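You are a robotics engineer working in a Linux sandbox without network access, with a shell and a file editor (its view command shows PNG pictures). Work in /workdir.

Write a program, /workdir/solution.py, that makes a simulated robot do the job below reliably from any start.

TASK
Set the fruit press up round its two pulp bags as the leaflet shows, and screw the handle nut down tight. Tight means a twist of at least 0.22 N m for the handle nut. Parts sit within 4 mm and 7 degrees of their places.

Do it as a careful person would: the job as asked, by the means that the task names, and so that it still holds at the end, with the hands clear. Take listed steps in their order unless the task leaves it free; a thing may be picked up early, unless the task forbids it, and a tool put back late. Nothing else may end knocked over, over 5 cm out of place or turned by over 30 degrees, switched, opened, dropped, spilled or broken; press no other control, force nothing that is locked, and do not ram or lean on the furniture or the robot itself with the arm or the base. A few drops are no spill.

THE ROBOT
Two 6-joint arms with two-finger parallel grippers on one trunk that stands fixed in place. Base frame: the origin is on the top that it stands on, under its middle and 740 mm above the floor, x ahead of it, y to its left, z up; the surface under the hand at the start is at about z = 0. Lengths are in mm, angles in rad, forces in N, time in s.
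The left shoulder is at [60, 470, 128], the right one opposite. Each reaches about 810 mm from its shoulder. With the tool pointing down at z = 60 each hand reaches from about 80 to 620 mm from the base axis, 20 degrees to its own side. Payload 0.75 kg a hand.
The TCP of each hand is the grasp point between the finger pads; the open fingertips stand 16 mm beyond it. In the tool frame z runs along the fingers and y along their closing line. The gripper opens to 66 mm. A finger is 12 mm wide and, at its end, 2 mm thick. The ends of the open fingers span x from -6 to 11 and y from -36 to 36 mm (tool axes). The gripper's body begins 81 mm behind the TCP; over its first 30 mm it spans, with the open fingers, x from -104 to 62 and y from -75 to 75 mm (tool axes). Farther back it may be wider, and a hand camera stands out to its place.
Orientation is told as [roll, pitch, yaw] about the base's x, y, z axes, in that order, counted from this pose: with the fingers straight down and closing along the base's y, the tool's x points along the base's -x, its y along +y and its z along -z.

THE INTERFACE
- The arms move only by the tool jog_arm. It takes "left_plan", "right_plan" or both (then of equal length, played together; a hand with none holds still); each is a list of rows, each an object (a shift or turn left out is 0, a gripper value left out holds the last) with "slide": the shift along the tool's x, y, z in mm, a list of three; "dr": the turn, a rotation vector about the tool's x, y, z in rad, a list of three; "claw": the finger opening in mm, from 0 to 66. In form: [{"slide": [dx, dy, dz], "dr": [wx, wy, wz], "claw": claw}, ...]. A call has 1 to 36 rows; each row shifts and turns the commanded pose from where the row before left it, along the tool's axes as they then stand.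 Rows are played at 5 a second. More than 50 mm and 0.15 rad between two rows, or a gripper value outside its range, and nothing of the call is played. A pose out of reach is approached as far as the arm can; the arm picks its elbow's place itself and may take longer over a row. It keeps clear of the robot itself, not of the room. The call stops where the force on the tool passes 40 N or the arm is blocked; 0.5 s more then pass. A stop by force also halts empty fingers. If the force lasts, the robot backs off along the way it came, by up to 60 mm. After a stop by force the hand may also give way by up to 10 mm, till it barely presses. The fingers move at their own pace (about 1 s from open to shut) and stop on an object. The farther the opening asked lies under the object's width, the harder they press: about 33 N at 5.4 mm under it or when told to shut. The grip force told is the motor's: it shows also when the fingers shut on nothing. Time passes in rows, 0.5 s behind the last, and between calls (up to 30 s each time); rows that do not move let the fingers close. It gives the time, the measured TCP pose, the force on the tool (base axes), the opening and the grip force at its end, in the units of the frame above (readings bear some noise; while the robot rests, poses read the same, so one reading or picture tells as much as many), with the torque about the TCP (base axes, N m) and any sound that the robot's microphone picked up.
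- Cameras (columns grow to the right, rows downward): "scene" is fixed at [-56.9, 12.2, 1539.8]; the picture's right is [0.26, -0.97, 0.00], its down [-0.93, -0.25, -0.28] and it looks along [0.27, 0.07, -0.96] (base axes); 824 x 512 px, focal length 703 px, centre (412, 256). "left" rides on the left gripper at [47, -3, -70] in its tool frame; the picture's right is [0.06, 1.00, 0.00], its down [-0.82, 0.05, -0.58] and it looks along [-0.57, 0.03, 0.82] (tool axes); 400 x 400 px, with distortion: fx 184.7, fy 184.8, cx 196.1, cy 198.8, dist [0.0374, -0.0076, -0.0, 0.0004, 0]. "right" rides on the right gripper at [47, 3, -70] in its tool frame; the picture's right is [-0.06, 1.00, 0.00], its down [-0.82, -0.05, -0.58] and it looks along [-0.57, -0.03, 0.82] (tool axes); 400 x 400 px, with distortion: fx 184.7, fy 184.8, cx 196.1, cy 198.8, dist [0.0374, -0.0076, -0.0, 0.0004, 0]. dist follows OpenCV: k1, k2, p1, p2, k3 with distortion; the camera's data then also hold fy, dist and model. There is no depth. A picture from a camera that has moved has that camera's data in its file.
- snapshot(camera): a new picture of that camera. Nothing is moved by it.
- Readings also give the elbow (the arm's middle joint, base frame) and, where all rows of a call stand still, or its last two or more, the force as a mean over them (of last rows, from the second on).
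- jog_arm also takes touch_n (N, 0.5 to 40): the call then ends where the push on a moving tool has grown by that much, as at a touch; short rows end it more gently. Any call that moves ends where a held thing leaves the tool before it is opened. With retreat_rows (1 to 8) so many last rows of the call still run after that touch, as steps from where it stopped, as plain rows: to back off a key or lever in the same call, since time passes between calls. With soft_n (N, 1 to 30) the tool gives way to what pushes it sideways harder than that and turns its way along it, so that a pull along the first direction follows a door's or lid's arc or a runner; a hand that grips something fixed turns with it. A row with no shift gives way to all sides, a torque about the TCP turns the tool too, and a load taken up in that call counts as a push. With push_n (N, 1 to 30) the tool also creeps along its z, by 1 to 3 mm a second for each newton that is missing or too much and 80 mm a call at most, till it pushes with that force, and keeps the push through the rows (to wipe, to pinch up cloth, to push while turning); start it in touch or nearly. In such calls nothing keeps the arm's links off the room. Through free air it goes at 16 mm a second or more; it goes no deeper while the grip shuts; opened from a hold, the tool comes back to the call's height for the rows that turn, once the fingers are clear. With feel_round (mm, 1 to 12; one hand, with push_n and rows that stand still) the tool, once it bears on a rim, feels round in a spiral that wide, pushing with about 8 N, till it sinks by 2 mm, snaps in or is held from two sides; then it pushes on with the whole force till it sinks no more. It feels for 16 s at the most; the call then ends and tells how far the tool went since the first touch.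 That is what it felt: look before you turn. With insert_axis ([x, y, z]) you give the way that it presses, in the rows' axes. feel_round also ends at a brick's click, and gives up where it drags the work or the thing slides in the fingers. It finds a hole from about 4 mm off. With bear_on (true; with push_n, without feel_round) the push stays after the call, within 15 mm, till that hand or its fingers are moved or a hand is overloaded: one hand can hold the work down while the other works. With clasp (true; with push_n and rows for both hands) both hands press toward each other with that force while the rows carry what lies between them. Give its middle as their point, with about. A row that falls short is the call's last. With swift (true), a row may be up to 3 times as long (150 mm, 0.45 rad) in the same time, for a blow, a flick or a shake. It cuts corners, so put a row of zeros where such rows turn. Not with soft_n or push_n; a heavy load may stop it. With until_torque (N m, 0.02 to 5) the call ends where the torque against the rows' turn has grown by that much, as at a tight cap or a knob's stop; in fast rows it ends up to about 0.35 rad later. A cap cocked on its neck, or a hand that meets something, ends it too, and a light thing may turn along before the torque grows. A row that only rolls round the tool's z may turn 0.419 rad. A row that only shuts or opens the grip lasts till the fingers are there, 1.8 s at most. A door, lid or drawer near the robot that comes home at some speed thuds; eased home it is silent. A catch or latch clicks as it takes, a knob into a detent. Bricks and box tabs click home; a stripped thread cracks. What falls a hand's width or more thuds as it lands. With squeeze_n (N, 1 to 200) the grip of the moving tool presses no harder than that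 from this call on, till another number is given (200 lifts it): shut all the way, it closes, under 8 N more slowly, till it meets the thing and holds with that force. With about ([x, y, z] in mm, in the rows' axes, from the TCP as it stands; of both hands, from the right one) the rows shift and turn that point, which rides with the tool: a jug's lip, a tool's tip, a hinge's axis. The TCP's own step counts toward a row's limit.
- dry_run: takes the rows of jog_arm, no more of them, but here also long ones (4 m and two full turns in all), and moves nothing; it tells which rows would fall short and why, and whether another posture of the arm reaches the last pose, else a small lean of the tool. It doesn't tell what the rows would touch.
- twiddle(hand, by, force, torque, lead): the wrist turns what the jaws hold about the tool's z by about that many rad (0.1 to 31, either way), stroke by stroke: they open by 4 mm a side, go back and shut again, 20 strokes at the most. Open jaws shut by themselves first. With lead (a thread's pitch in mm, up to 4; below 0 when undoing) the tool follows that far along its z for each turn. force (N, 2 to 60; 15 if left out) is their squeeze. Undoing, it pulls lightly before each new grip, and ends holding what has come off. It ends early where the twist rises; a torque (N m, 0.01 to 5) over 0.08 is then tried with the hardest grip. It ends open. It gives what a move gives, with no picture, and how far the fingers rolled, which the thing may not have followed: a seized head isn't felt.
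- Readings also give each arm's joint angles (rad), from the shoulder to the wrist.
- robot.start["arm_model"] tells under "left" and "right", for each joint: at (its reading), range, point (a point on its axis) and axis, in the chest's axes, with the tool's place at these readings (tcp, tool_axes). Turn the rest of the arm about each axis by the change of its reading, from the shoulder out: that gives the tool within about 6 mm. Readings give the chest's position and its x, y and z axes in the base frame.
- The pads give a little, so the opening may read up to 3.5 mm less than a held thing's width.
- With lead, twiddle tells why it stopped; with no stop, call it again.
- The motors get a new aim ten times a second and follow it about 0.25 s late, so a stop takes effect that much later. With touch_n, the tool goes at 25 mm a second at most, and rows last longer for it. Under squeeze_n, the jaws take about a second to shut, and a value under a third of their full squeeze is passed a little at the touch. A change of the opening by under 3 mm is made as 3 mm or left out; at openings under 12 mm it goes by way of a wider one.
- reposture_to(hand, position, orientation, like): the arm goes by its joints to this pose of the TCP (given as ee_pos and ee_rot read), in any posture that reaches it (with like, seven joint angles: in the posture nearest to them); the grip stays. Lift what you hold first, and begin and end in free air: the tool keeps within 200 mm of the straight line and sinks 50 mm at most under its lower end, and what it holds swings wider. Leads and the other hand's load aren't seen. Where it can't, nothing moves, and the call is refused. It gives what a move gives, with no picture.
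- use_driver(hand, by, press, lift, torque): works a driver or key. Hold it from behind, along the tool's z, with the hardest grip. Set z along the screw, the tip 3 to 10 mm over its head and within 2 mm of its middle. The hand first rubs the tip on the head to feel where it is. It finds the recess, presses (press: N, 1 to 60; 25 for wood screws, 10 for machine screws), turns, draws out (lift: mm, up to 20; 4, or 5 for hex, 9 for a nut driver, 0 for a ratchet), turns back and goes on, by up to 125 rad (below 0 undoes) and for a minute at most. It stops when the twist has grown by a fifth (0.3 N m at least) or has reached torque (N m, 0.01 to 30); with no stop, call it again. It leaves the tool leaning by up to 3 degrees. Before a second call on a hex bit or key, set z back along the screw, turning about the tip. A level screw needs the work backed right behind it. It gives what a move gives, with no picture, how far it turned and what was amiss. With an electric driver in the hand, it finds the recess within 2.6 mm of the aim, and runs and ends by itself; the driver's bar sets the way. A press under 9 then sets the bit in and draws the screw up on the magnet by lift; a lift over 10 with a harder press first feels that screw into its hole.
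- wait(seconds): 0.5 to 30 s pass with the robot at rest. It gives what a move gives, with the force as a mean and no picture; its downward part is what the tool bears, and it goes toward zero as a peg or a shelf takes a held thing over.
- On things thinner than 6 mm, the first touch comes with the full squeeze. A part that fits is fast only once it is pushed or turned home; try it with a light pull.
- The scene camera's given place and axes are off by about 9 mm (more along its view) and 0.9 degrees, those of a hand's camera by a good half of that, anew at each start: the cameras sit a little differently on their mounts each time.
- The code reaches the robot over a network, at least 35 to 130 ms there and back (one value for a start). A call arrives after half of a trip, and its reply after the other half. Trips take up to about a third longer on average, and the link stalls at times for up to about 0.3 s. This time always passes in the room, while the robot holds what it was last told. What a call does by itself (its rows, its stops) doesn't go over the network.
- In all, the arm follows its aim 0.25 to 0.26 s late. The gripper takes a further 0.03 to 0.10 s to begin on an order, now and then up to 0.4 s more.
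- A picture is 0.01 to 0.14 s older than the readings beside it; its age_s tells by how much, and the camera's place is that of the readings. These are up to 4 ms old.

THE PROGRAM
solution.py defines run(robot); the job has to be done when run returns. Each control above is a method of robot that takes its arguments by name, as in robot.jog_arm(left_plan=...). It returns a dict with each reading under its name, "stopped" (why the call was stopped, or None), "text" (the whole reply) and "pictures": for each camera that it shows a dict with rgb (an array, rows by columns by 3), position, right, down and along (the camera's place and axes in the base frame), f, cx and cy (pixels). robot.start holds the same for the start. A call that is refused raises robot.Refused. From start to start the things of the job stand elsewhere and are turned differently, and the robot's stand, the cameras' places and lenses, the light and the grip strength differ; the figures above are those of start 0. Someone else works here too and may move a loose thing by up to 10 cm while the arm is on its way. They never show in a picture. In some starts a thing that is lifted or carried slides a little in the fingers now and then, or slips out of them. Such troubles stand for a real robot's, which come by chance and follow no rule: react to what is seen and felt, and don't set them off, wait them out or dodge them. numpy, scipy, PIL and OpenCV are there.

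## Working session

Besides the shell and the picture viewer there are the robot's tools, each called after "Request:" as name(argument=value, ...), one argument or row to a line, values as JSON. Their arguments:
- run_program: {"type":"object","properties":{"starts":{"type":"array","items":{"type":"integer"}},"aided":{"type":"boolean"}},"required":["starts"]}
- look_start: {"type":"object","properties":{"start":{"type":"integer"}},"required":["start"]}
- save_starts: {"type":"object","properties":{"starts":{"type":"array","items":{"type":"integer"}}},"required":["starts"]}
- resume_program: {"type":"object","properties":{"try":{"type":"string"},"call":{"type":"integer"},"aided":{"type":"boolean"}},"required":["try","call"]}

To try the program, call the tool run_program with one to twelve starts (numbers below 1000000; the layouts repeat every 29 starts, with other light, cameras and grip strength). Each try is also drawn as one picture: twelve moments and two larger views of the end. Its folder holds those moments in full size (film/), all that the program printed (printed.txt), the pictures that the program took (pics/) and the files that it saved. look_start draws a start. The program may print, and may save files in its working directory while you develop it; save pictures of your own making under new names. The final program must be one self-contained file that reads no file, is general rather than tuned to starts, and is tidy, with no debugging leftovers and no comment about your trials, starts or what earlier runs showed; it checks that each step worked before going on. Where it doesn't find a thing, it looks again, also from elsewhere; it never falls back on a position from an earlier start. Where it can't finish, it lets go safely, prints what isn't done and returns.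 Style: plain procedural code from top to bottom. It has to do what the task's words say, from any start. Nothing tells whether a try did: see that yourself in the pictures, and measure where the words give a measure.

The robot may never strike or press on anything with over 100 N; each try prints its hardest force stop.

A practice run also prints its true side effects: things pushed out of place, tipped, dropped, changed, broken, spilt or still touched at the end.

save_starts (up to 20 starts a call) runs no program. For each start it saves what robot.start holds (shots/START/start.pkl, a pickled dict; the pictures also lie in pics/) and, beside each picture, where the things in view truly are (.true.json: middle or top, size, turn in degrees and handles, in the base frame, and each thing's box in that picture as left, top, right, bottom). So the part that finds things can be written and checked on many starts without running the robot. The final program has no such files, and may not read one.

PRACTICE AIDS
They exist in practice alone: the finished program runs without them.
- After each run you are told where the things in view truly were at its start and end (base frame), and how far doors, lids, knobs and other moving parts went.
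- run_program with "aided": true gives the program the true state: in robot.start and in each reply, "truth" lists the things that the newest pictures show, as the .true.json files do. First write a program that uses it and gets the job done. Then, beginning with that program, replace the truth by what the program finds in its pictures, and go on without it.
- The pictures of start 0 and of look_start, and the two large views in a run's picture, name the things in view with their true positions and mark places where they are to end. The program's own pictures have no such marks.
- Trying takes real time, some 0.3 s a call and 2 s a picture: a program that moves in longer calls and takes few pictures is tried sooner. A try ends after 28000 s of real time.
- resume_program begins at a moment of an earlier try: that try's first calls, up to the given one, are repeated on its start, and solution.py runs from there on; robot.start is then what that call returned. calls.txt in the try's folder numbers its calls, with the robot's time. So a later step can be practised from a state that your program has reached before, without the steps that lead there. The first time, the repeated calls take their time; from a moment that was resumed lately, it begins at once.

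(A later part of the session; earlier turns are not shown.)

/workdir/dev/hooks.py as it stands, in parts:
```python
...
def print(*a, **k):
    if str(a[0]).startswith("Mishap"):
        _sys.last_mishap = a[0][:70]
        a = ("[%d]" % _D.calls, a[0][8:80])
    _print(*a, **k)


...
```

View /workdir/tmp/b.png

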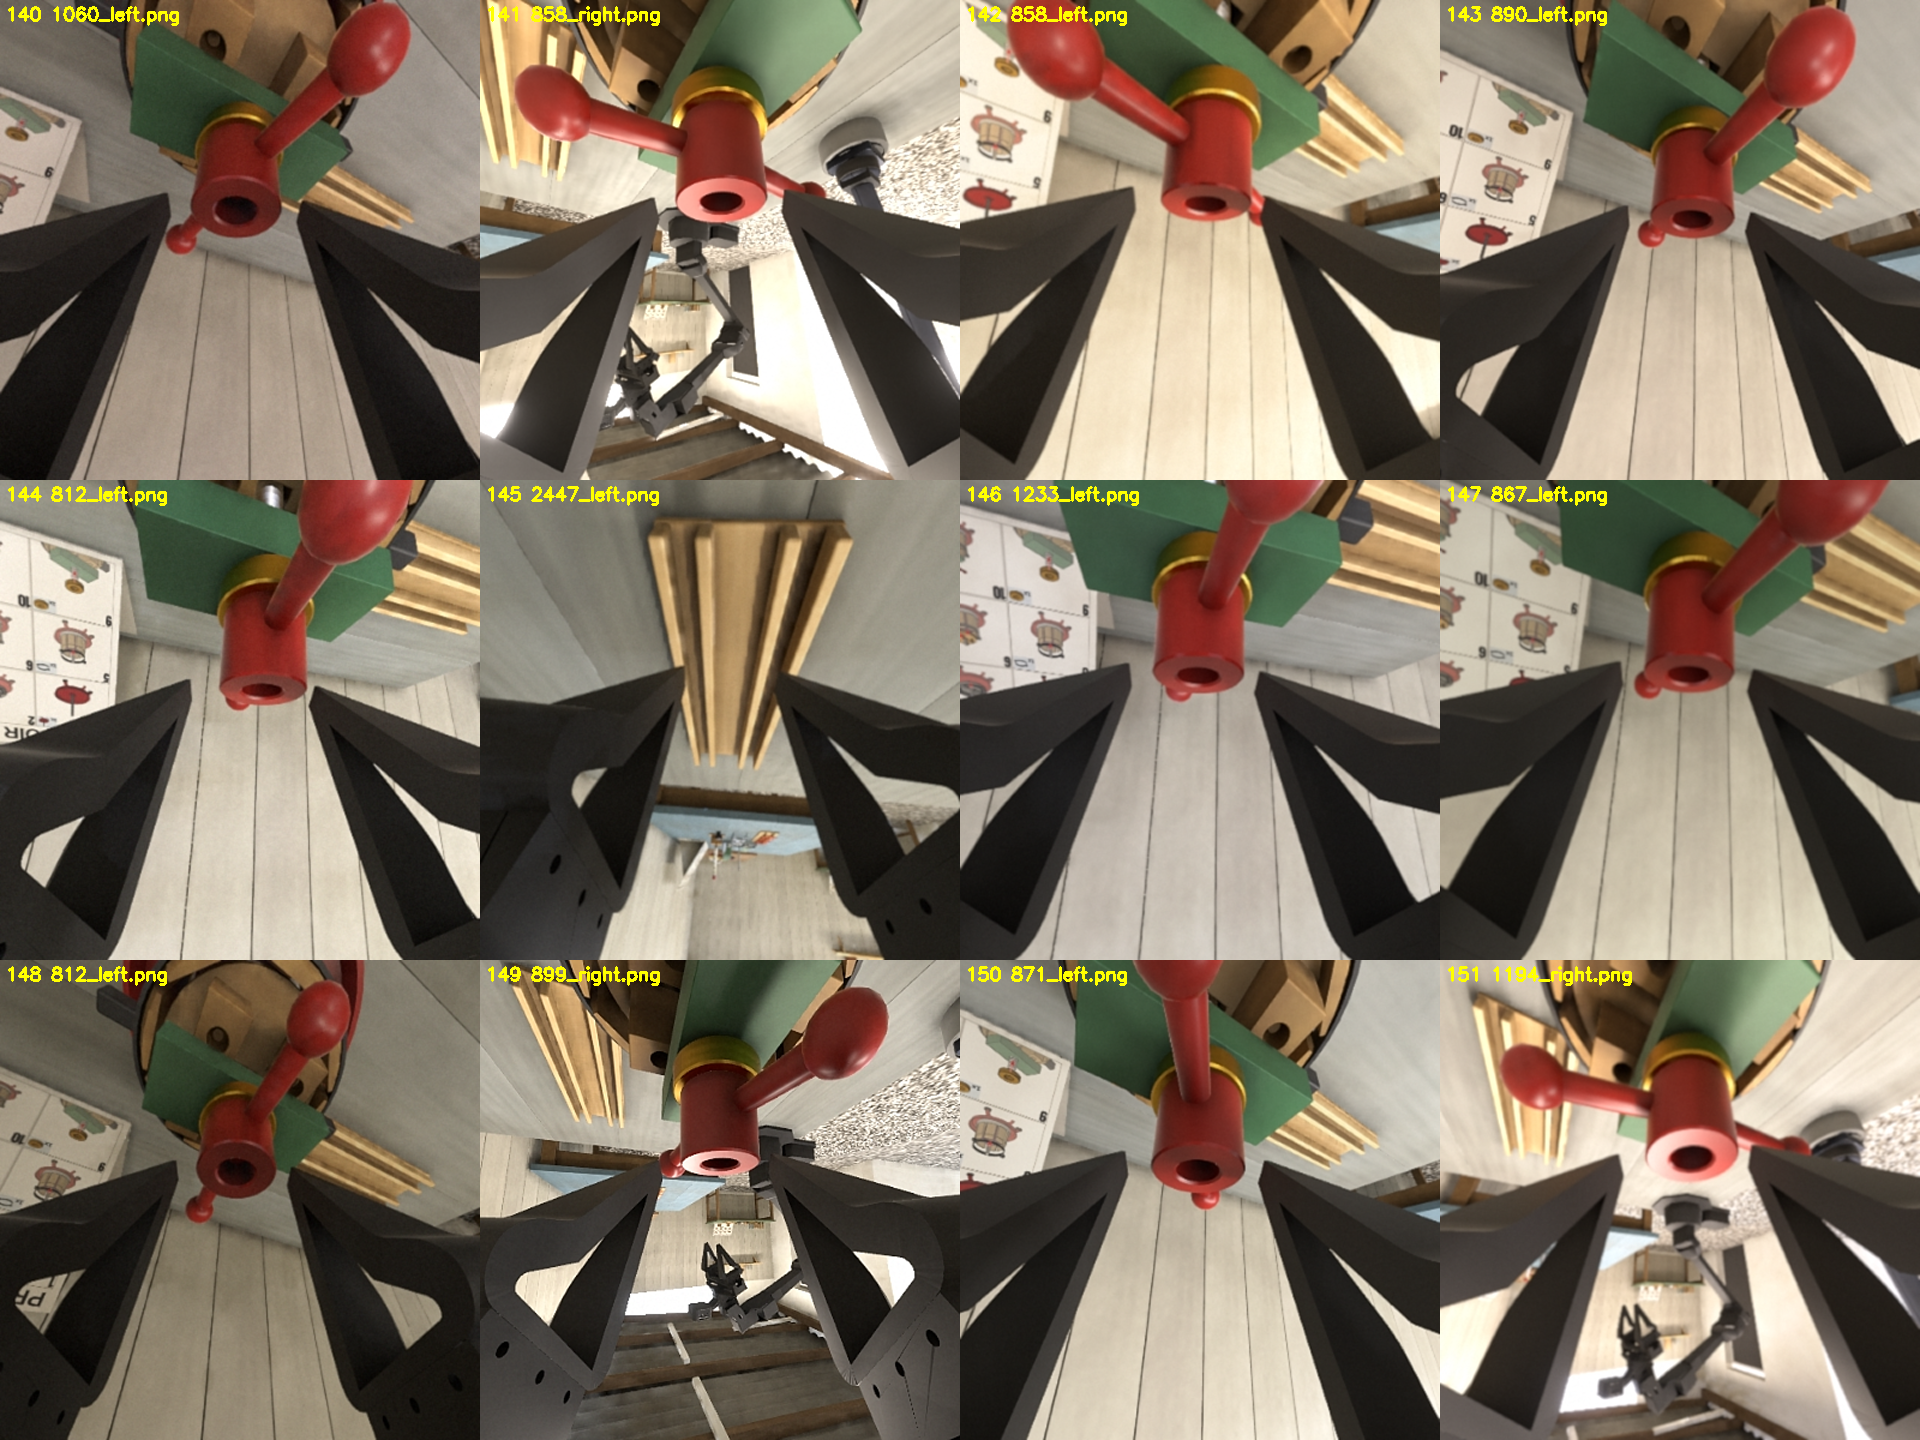

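```bash
cd /workdir && ls runs/045_start145/pics/*scene.png | wc -l; ls runs/045_start145/pics/*scene.png | sed 's/.*\///; s/_scene.png//' | sort -n | tr '\n' ' '; cat runs/045_start145/pics/008_left.json | head -30; sed -n 60,260p runs/045_start145/calls.txt | tr '\n' ';'
```

```text
1
000 {"position": [258.3, 277.9, 418.9], "right": [-0.298, -0.8874, 0.3517], "down": [-0.9486, 0.3164, -0.0056], "along": [-0.1063, -0.3354, -0.9361], "f": 184.7, "cx": 196.1, "cy": 198.8, "fy": 184.8, "dist": [0.0374, -0.0076, -0.0, 0.0004, 0], "model": "radial", "age_s": 0.027}60 177.5 s jog_arm;61 179.3 s jog_arm;62 180.3 s jog_arm;63 185.0 s jog_arm;64 185.0 s snapshot;65 185.1 s snapshot;66 187.1 s jog_arm;67 194.9 s jog_arm;68 195.8 s jog_arm;69 196.6 s jog_arm;70 197.4 s jog_arm;71 198.2 s jog_arm;72 198.2 s snapshot;73 198.3 s snapshot;74 199.4 s jog_arm;75 200.1 s jog_arm;76 201.1 s jog_arm;77 201.8 s jog_arm;78 203.2 s jog_arm;79 204.4 s jog_arm;80 210.4 s jog_arm;81 211.3 s jog_arm;82 213.3 s jog_arm;83 213.4 s snapshot;84 213.4 s snapshot;85 221.6 s jog_arm;86 227.2 s jog_arm;87 231.1 s jog_arm;88 231.2 s snapshot;89 232.6 s jog_arm;90 234.1 s jog_arm;91 235.5 s jog_arm;92 237.3 s jog_arm;93 240.0 s jog_arm;94 243.6 s jog_arm;95 246.8 s jog_arm;96 246.9 s snapshot;97 249.6 s jog_arm;98 249.7 s snapshot;99 254.9 s jog_arm;100 255.1 s snapshot;101 260.1 s jog_arm;102 263.3 s jog_arm;103 263.4 s snapshot;104 267.6 s jog_arm;105 267.6 s snapshot;106 270.8 s jog_arm;107 270.9 s snapshot;108 276.8 s jog_arm;109 276.9 s snapshot;110 288.9 s jog_arm;111 294.1 s jog_arm;112 294.2 s snapshot;113 299.4 s jog_arm;114 299.5 s snapshot;115 307.2 s jog_arm;116 307.2 s snapshot;117 314.0 s jog_arm;118 317.2 s jog_arm;119 317.2 s snapshot;120 322.1 s jog_arm;121 322.2 s snapshot;122 327.1 s jog_arm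;123 327.1 s snapshot;124 331.1 s jog_arm;125 331.1 s snapshot;126 339.6 s jog_arm;127 346.1 s jog_arm;128 346.2 s snapshot;129 348.3 s jog_arm;130 348.4 s snapshot;131 352.9 s jog_arm;132 353.0 s snapshot;133 360.9 s jog_arm;134 361.7 s jog_arm;135 364.9 s jog_arm;136 364.9 s snapshot;137 372.3 s jog_arm;138 372.3 s snapshot;139 379.0 s jog_arm;140 379.1 s snapshot;141 385.0 s jog_arm;142 385.0 s snapshot;143 394.3 s jog_arm;144 394.3 s snapshot;145 395.7 s jog_arm;146 397.7 s jog_arm;147 398.6 s jog_arm;148 399.5 s jog_arm;149 400.3 s jog_arm;150 401.1 s jog_arm;151 401.9 s jog_arm;152 403.4 s jog_arm;153 405.4 s jog_arm;154 409.6 s jog_arm;155 415.4 s jog_arm;156 415.5 s snapshot;157 422.3 s jog_arm;158 422.4 s snapshot;159 429.8 s jog_arm;160 429.8 s snapshot;161 436.2 s jog_arm;162 438.6 s jog_arm;163 438.7 s snapshot;164 442.1 s jog_arm;165 442.1 s snapshot;166 449.2 s jog_arm;167 449.3 s snapshot;168 452.6 s jog_arm;169 452.7 s snapshot;170 462.1 s jog_arm;171 468.3 s jog_arm;172 468.4 s snapshot;173 472.6 s jog_arm;174 472.7 s snapshot;175 476.8 s jog_arm;176 476.9 s snapshot;177 483.4 s jog_arm;178 488.4 s jog_arm;179 488.5 s snapshot;180 494.4 s jog_arm;181 494.4 s snapshot;182 500.4 s jog_arm;183 500.4 s snapshot;184 505.5 s jog_arm;185 505.6 s snapshot;186 509.6 s jog_arm;187 509.7 s snapshot;188 513.6 s jog_arm;189 513.7 s snapshot;190 518.4 s jog_arm;191 518.5 s snapshot;192 523.1 s jog_arm;193 523.1 s snapshot;194 530.0 s jog_arm;195 530.1 s snapshot;196 538.1 s jog_arm;197 539.4 s jog_arm;198 539.5 s snapshot;199 543.2 s jog_arm;200 543.2 s snapshot;201 551.2 s jog_arm;202 551.3 s snapshot;203 552.7 s jog_arm;204 554.4 s jog_arm;205 555.1 s jog_arm;206 555.9 s jog_arm;207 556.7 s jog_arm;208 557.4 s jog_arm;209 558.2 s jog_arm;210 559.0 s jog_arm;211 559.8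 s jog_arm;212 561.3 s jog_arm;213 563.1 s jog_arm;214 566.8 s jog_arm;215 573.3 s jog_arm;216 573.3 s snapshot;217 577.2 s jog_arm;218 577.2 s snapshot;219 581.4 s jog_arm;220 581.4 s snapshot;221 587.8 s jog_arm;222 592.9 s jog_arm;223 593.0 s snapshot;224 597.3 s jog_arm;225 597.6 s snapshot;226 602.3 s jog_arm;227 602.4 s snapshot;228 605.7 s jog_arm;229 605.8 s snapshot;230 613.0 s jog_arm;231 613.1 s snapshot;232 618.6 s jog_arm;233 618.6 s snapshot;234 625.8 s jog_arm;235 625.8 s snapshot;236 629.5 s jog_arm;237 629.6 s snapshot;238 635.1 s jog_arm;239 635.2 s snapshot;240 642.0 s jog_arm;241 642.0 s snapshot;242 650.0 s jog_arm;243 650.0 s snapshot;244 657.0 s jog_arm;245 662.8 s jog_arm;246 662.9 s snapshot;247 666.2 s jog_arm;248 666.2 s snapshot;249 672.5 s jog_arm;250 675.4 s jog_arm;251 675.5 s snapshot;252 679.4 s jog_arm;253 679.5 s snapshot;254 683.0 s jog_arm;255 683.1 s snapshot;256 691.0 s jog_arm;257 692.6 s jog_arm;258 692.7 s snapshot;259 698.6 s jog_arm;260 698.7 s snapshot;
```

```bash
cd /workdir && python - <<'E'
import cv2,numpy as np,glob
fs=sorted(glob.glob('runs/045_start145/film/*.png'))
ims=[cv2.imread(f) for f in fs]
print(ims[0].shape)
t=[]
for f,im in zip(fs,ims):
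    h,w=im.shape[:2]
    c=im[int(.1*h):int(.65*h),int(.38*w):int(.85*w)]
    c=cv2.resize(c,(640,465),interpolation=cv2.INTER_CUBIC)
    cv2.putText(c,f.split('/')[-1],(5,20),0,.7,(0,255,255),2); t.append(c)
cv2.imwrite('tmp/b.png',np.vstack([np.hstack(t[i:i+3]) for i in range(0,12,3)]))
E
cat src/90_handle.py
```

```text
(400, 640, 3)


# ---------------------------------------------------------------- picking and placing

SQUEEZE = {"bag": 15}
IN_HAND_DOUBT = spread(2.5, 1, 2.5, 1.5, 3, 1.5)
FIXED_DOUBT = spread(0.15, 0.15, 0.15, 0.05, 0.05, 0.1)
SEATED_DOUBT = spread(0.4, 0.4, 0.3, 0.3, 0.3, 0.4)


def make_way(w, move):
    """Parks the free arm if it stands where the working one has to go."""
    other = other_arm(w, move.arm)
    swept = cKDTree(arm_skin(move.arm, holder_postures(move), move.opening))
    if clearance(swept, other, other.joints, other.opening) < 19:
        travel(w, other, PARKED)


def locate(w, arm, thing):
    """Finds the thing afresh in a picture from the hand that is about to take it."""
    view, others = look(w, arm), [item for item in w.things if item is not thing]
    middle = shift(*middle_of(thing))
    nudges = [shift(x, y) @ turn(Z, yaw * DEG) for x, y, yaw in corners((-7, 0, 7), (-7, 0, 7), (-10, 10))]
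    trials = []
    for poses in (look_alikes(thing.kind, thing.pose), middle @ nudges @ inv(middle) @ thing.pose):
        for pose in poses:
            trial = make_thing(w, thing.kind, pose, resting_doubt(pose, 4, 5, 2 if thing.held else 0.7))
            for spans in ((8, 5), (3, 2)):
                adjust([view], [trial], others + [trial], spans, free_views=False)
            trial.merit = trial.support * filling([view], trial, others)[0] - 0.1 * bool(trials)
            trials.append(trial)
        if max(trial.merit for trial in trials) > 0.55:
            break
    best = max(trials, key=lambda trial: trial.merit)
    points = some_points(thing.shape, np.eye(4))
    if best.merit < 0.15 or misfit(best.pose, thing.pose, points) > 12:
        thing.sure = False
        raise RuntimeError(f"a {thing.kind} is no longer as it was")
    thing.pose, thing.merit = best.pose, best.merit


def let_go(w, arm, opening):
    if arm.load:
        arm.load.held, arm.load = False, None
    set_fingers(w, arm, opening)
    glide(w, arm, arm.tool @ shift(z=-55), 9)


def take_hold(w, move):
    """Looks at the thing from close by, goes in and shuts the fingers on it."""
    arm, thing = move.arm, move.thing
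    locate(w, arm, thing)
    tool, thing.sure = thing.pose @ move.grip, False
    glide(w, arm, tool @ shift(z=-min(32, 12 + move.width)), 14)
    glide(w, arm, tool, 7)
    arrived = settle(w, arm, tool, 1.2) < 6
    if arrived:
        set_fingers(w, arm, 0, squeeze_n=SQUEEZE.get(thing.kind, 200))
    if not arrived or not move.width - 7 < arm.opening < max(move.width + 3, move.opening - 8):
        let_go(w, arm, move.opening)
        raise RuntimeError(f"the grip on a {thing.kind} missed")


def note_load(move, stance):
    """Notes that the thing now rides with the hand, and how it may be laid down."""
    arm, thing = move.arm, move.thing
    arm.load, arm.grip, arm.held_width, arm.stance = thing, inv(move.hold), arm.opening, stance
    thing.held = thing.sure = True


def pick(w, move):
    arm = move.arm
    take_hold(w, move)
    note_load(move, shift(*-arm.tool[:3, 3]) @ arm.tool @ inv(move.hold))
    lifted = move.lift @ arm.tool
    glide(w, arm, lifted, 8)
    settle(w, arm, lifted, 4)
    arm.held_width = arm.opening


def press_parts(w):
    """The base and all that is in the press, as fixed marks for the cameras."""
    marks = [thing for thing in w.things if thing.kind == "base" or thing.placed]
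    for thing in marks:
        thing.doubt = FIXED_DOUBT if thing.kind == "base" else SEATED_DOUBT
    return marks + [make_thing(w, "spindle", marks[0].pose, FIXED_DOUBT)]


def fit_to_press(w, views, things, span, carrier=None):
    """Fits the things in views that are themselves fitted to the press."""
    marks = press_parts(w)
    poses = [mark.pose for mark in marks]
    for spans in ((span, 0.6 * span), (2.5, 2)):
        adjust(views, things + marks, w.things, spans, carrier)
        for mark, pose in zip(marks, poses):
            mark.pose = pose
    if len(views) > 1 and max(view.support for view in views) < 0.25 and follow_press(w, views):
        raise RuntimeError("the press has been pushed aside")


def seek_load(w, arm, views):
    """Finds a load that has sagged or turned in the fingers."""
    thing, pads = arm.load, arm.tool @ shift(*PAD_CENTRE)
    trials = []
    for x, z, degrees in [*corners([0], [0], (0, -8, 8, -17, 17, -27, 27)),
                          *corners((-6, 6), (-6, 6), (0, -12, 12)), (0, 15, 0)]:
        pose = pads @ shift(x, 0, z) @ turn(Y, degrees * DEG) @ inv(pads) @ arm.tool @ arm.grip
        trial = make_thing(w, thing.kind, pose, thing.doubt)
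        scene = [trial if item is thing else item for item in w.things]
        adjust(views, [trial], scene, (9, 5, 2.5), free_views=False)
        trial.merit = trial.support * filling(views, trial, scene)[0] - norm((x, z, degrees)) / 300
        trials.append(trial)
    thing.pose = max(trials, key=lambda trial: trial.merit).pose


def measure_load(w, arm, watcher, span, doubtful=False):
    """Measures how the load sits in the fingers, against the press."""
    thing = arm.load
    thing.doubt = twists(inv(arm.grip) @ shift(*PAD_CENTRE)) @ IN_HAND_DOUBT
    if not doubtful:
        views = [look(w, camera) for camera in (arm, watcher) if camera]
        fit_to_press(w, views, [thing], span, views[0])
    if doubtful or thing.support < 0.3:
        views = [look(w, camera) for camera in (arm, watcher) if camera]
        seek_load(w, arm, views)
        fit_to_press(w, views, [thing], 5, views[0])
    arm.grip = inv(arm.tool) @ thing.pose


def check_load(w, move, watcher, span):
    """Measures the load, and raises if it has turned so far that the hand no longer fits its way."""
    arm = move.arm
    measure_load(w, arm, watcher, span)
    way = put_tools(move.stations, inv(arm.grip)[None])
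    if (norm(pose_step(arm.grip @ move.hold)[3:]) > 12 * DEG
            and np.isinf(rate(make_room(w), arm, way, np.array([move.opening]), None)[0])):
        raise RuntimeError(f"a {move.thing.kind} has turned in the fingers")


def foot_points(arm):
    shape = arm.load.shape
    return apply(arm.grip, corners(*np.c_[shape.low, shape.high][:2] * 0.8, [0]))


def bring_over(w, move, station, watcher):
    """Holds the load at the station, as the cameras see it."""
    arm = move.arm
    for _ in range(3):
        settle(w, arm, station @ inv(arm.grip), 1.5, foot_points(arm))
        check_load(w, move, watcher, 5)
        if misfit(arm.tool, station @ inv(arm.grip), foot_points(arm)) < 3:
            break
    settle(w, arm, station @ inv(arm.grip), 0.9, foot_points(arm))


def height_over(thing, seat):
    return thing.pose[Z, 3] - seat[Z, 3]


def jiggle(w, arm):
    """Shakes the load a little sideways and about its upright, to let it drop into its place."""
    pose, phase = arm.load.pose, np.linspace(0, 1, 34)[1:]
    swell = np.sin(np.pi * phase) ** 0.7
    poses = (shift(*(5 * swell * [np.cos(8 * np.pi * phase), np.sin(8 * np.pi * phase)])) @ pose
             @ turn(Z, 2.5 * DEG * swell * np.sin(5 * np.pi * phase)))
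    drive(w, arm, solve_joints(arm, poses @ inv(arm.grip)), 5)


def lower(w, arm, seat, jiggles=2):
    """Lowers the load to its seat in short steps, until it meets something; tells whether it got there."""
    owed = 0.0
    while height_over(arm.load, seat) > 0.3:
        height = height_over(arm.load, seat)
        if owed > 3.5 and height < 3:
            break
        if owed > 6:
            if not jiggles:
                return False
            jiggles, step = jiggles - 1, 0
            jiggle(w, arm)
        else:
            step = min(height + 1.2, 9, 9 - owed)
            aside = np.clip(0.5 * (seat - arm.load.pose)[:2, 3], -1, 1)
            glide(w, arm, shift(*aside, -step) @ arm.tool, 3)
        owed = max(0, owed + step - height + height_over(arm.load, seat))
    return True


def enter(w, arm, stations):
    """Lowers the load to the last station; one that goes in aslant is levelled on the way."""
    for aslant, level in zip(stations[:-1:2], stations[1::2]):
        if not lower(w, arm, aslant):
            return False
        glide(w, arm, level @ inv(arm.grip), 4)
    return lower(w, arm, stations[-1])


def put(w, move, watcher):
    arm, (far, near, *rest) = move.arm, move.stations
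    travel(w, arm, solve_joints(arm, far @ inv(arm.grip)))
    check_load(w, move, watcher, 10)
    settle(w, arm, far @ inv(arm.grip), 2 if move.goal == "press" else 6, foot_points(arm))
    for _ in range(4):
        glide(w, arm, near @ inv(arm.grip), 6)
        bring_over(w, move, near, watcher)
        if move.goal == "table":
            lower(w, arm, move.seat, 0)
        if move.goal == "table" or enter(w, arm, rest):
            return let_go(w, arm, move.opening)
    raise RuntimeError(f"a {move.thing.kind} does not go down into its place")


def check_seat(w, move):
    """Looks whether the thing sits in its place, and marks it as placed if so."""
    thing, views, fits = move.thing, [look(w, arm) for arm in w.arms], []
    for drop in (12, 0) if thing.kind == "nut" else (0,):
        thing.pose, thing.doubt = shift(z=-drop) @ move.seat, spread(1.2, 1.2, 1, 1.2, 1.2, 1.5)
        fit_to_press(w, views, [thing], 5)
        fits.append((thing.support, thing.pose))
    support, thing.pose = max(fits, key=lambda fit: fit[0])
    thing.placed = thing.sure = (support > 0.25 and filling(views, thing, w.things)[0] > 0.6
                                 and sits_in(thing, move.seat))
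    if not thing.placed:
        raise RuntimeError(f"a {thing.kind} does not sit right")


def hand_over(w, move):
    """Brings the load to where the hands meet, and lets the other hand take it."""
    giver, onward = move.arm, move.onward
    travel(w, giver, solve_joints(giver, move.seat @ inv(giver.grip)))
    facing = reach(onward.arm, move.thing.pose @ onward.grip @ shift(z=-STANDOFF))
    if np.isnan(facing).any() or not go(w, onward.arm, facing, onward.opening):
        raise RuntimeError("the hands cannot meet")
    measure_load(w, giver, onward.arm, 10, True)
    take_hold(w, onward)
    let_go(w, giver, move.opening)
    note_load(onward, np.eye(4))


def post_watcher(w, move):
    """Takes the free hand to where it sees the thing arrive; returns that arm, or None."""
    vantage, watcher = plan_watch(w, move), other_arm(w, move.arm)
    return watcher if vantage is not None and go(w, watcher, vantage, WIDE_OPEN) else None


def carry_out(w, move):
    """Makes the move. After an unusual grip it only lifts and measures the thing, to be planned anew."""
    arm, thing, w.move = move.arm, move.thing, move
    w.attempt = arm, thing.pose @ move.grip
    make_way(w, move)
    if not arm.load:
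        travel(w, arm, holder_postures(move)[0], move.opening)
    if not arm.load and not move.usual:
        pick(w, move)
        return measure_load(w, arm, None, 10, True)
    watcher = None if move.goal == "hand" else post_watcher(w, move)
    if not arm.load:
        pick(w, move)
    w.attempt = arm, move.seat @ move.hold
    if move.goal == "hand":
        return hand_over(w, move)
    put(w, move, watcher)
    if move.goal == "press":
        return check_seat(w, move)
    thing.pose, thing.regrips, thing.sure = move.seat, thing.regrips + 1, standing(move.seat)
    return locate(w, arm, thing)
```

View /workdir/tmp/b.png

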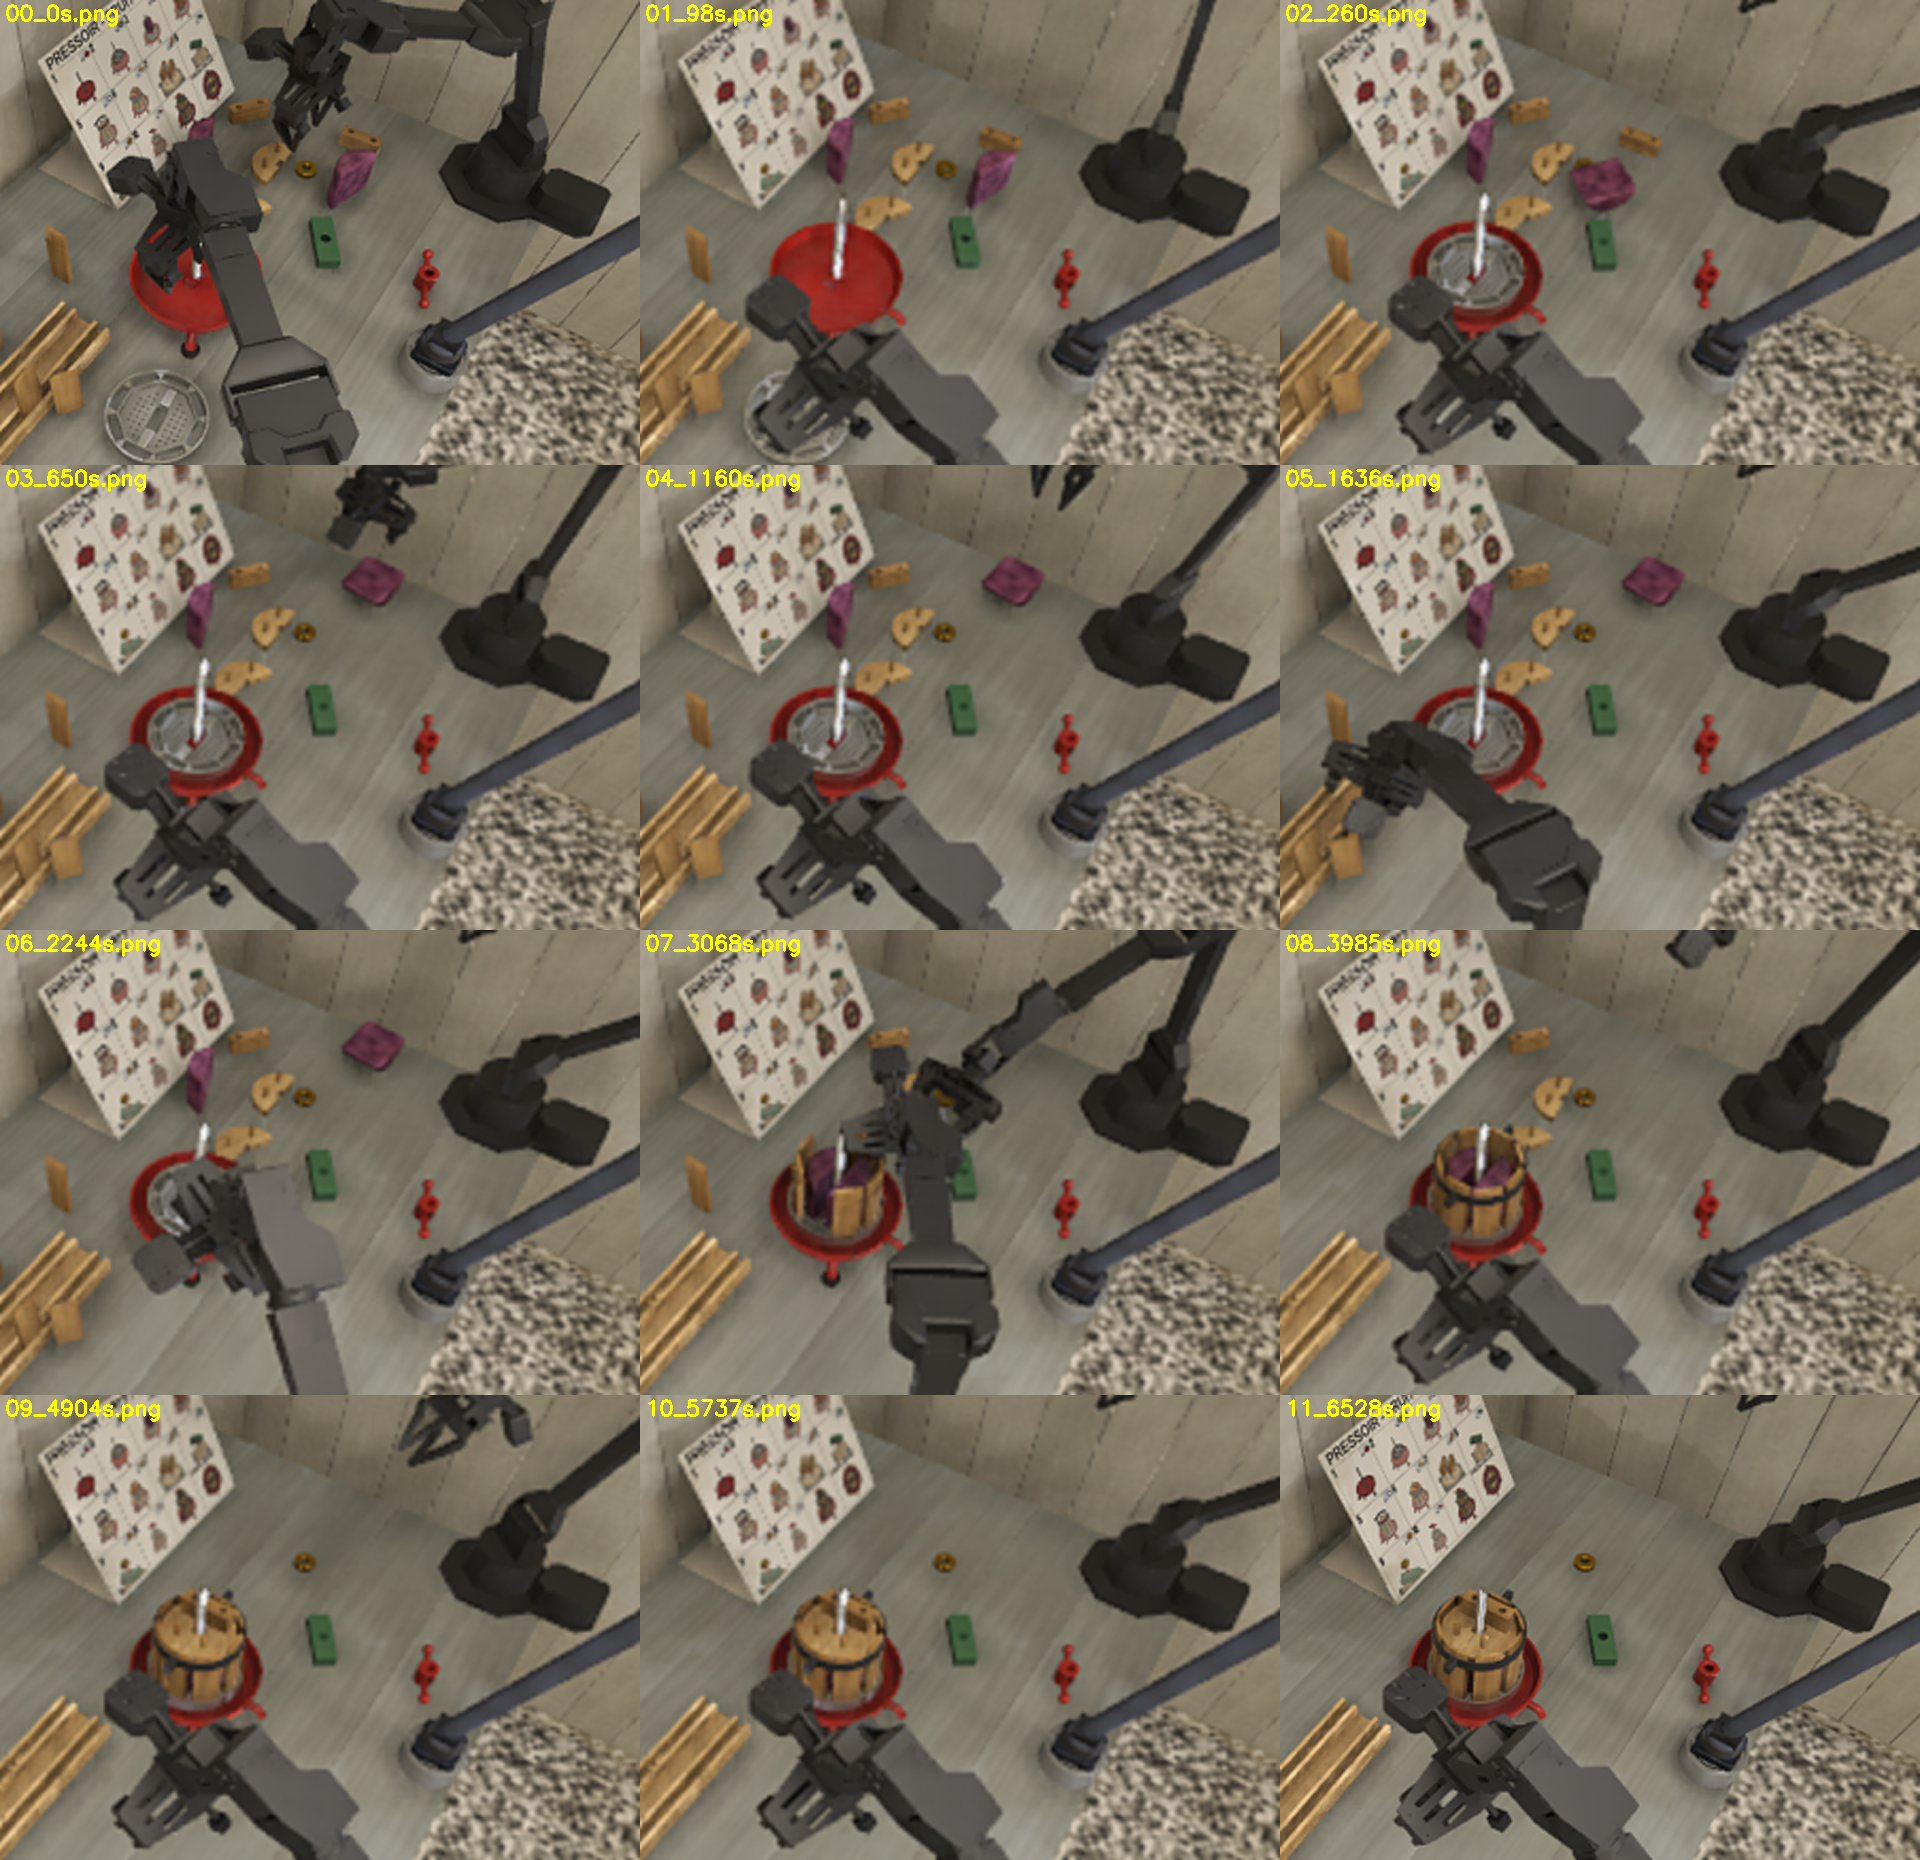

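```bash
cd /workdir && python - <<'E'
import cv2,numpy as np,glob,os
ps=sorted(glob.glob('runs/045_start145/pics/*_right.png'),key=lambda p:int(os.path.basename(p).split('_')[0]))
ns=[int(os.path.basename(p).split('_')[0]) for p in ps]
print([n for n in ns if n<300])
sel=[p for p,n in zip(ps,ns) if 125<=n<=250]
print(len(sel))
sel=sel[::max(1,len(sel)//48+ (len(sel)%48>0))][:48]
t=[]
for p in sel:
    c=cv2.resize(cv2.imread(p),(240,240),interpolation=cv2.INTER_AREA)
    cv2.putText(c,os.path.basename(p)[:-10],(5,20),0,.6,(0,255,255),2); t.append(c)
while len(t)%8: t.append(t[0]*0)
cv2.imwrite('tmp/b.png',np.vstack([np.hstack(t[i:i+8]) for i in range(0,len(t),8)]))
E
```

```text
[0, 41, 43, 47, 51, 54, 56, 59, 61, 63, 66, 68, 83, 92, 104, 109, 127, 129, 131, 134, 146, 148, 150, 153, 165, 168, 170, 172, 175, 196, 198, 200, 202, 214, 216, 218, 220, 222, 224, 227, 229, 231, 234, 236, 239, 261, 263, 265, 267, 270, 272, 274, 276, 278, 280, 283, 291, 293, 295, 299]
29
```

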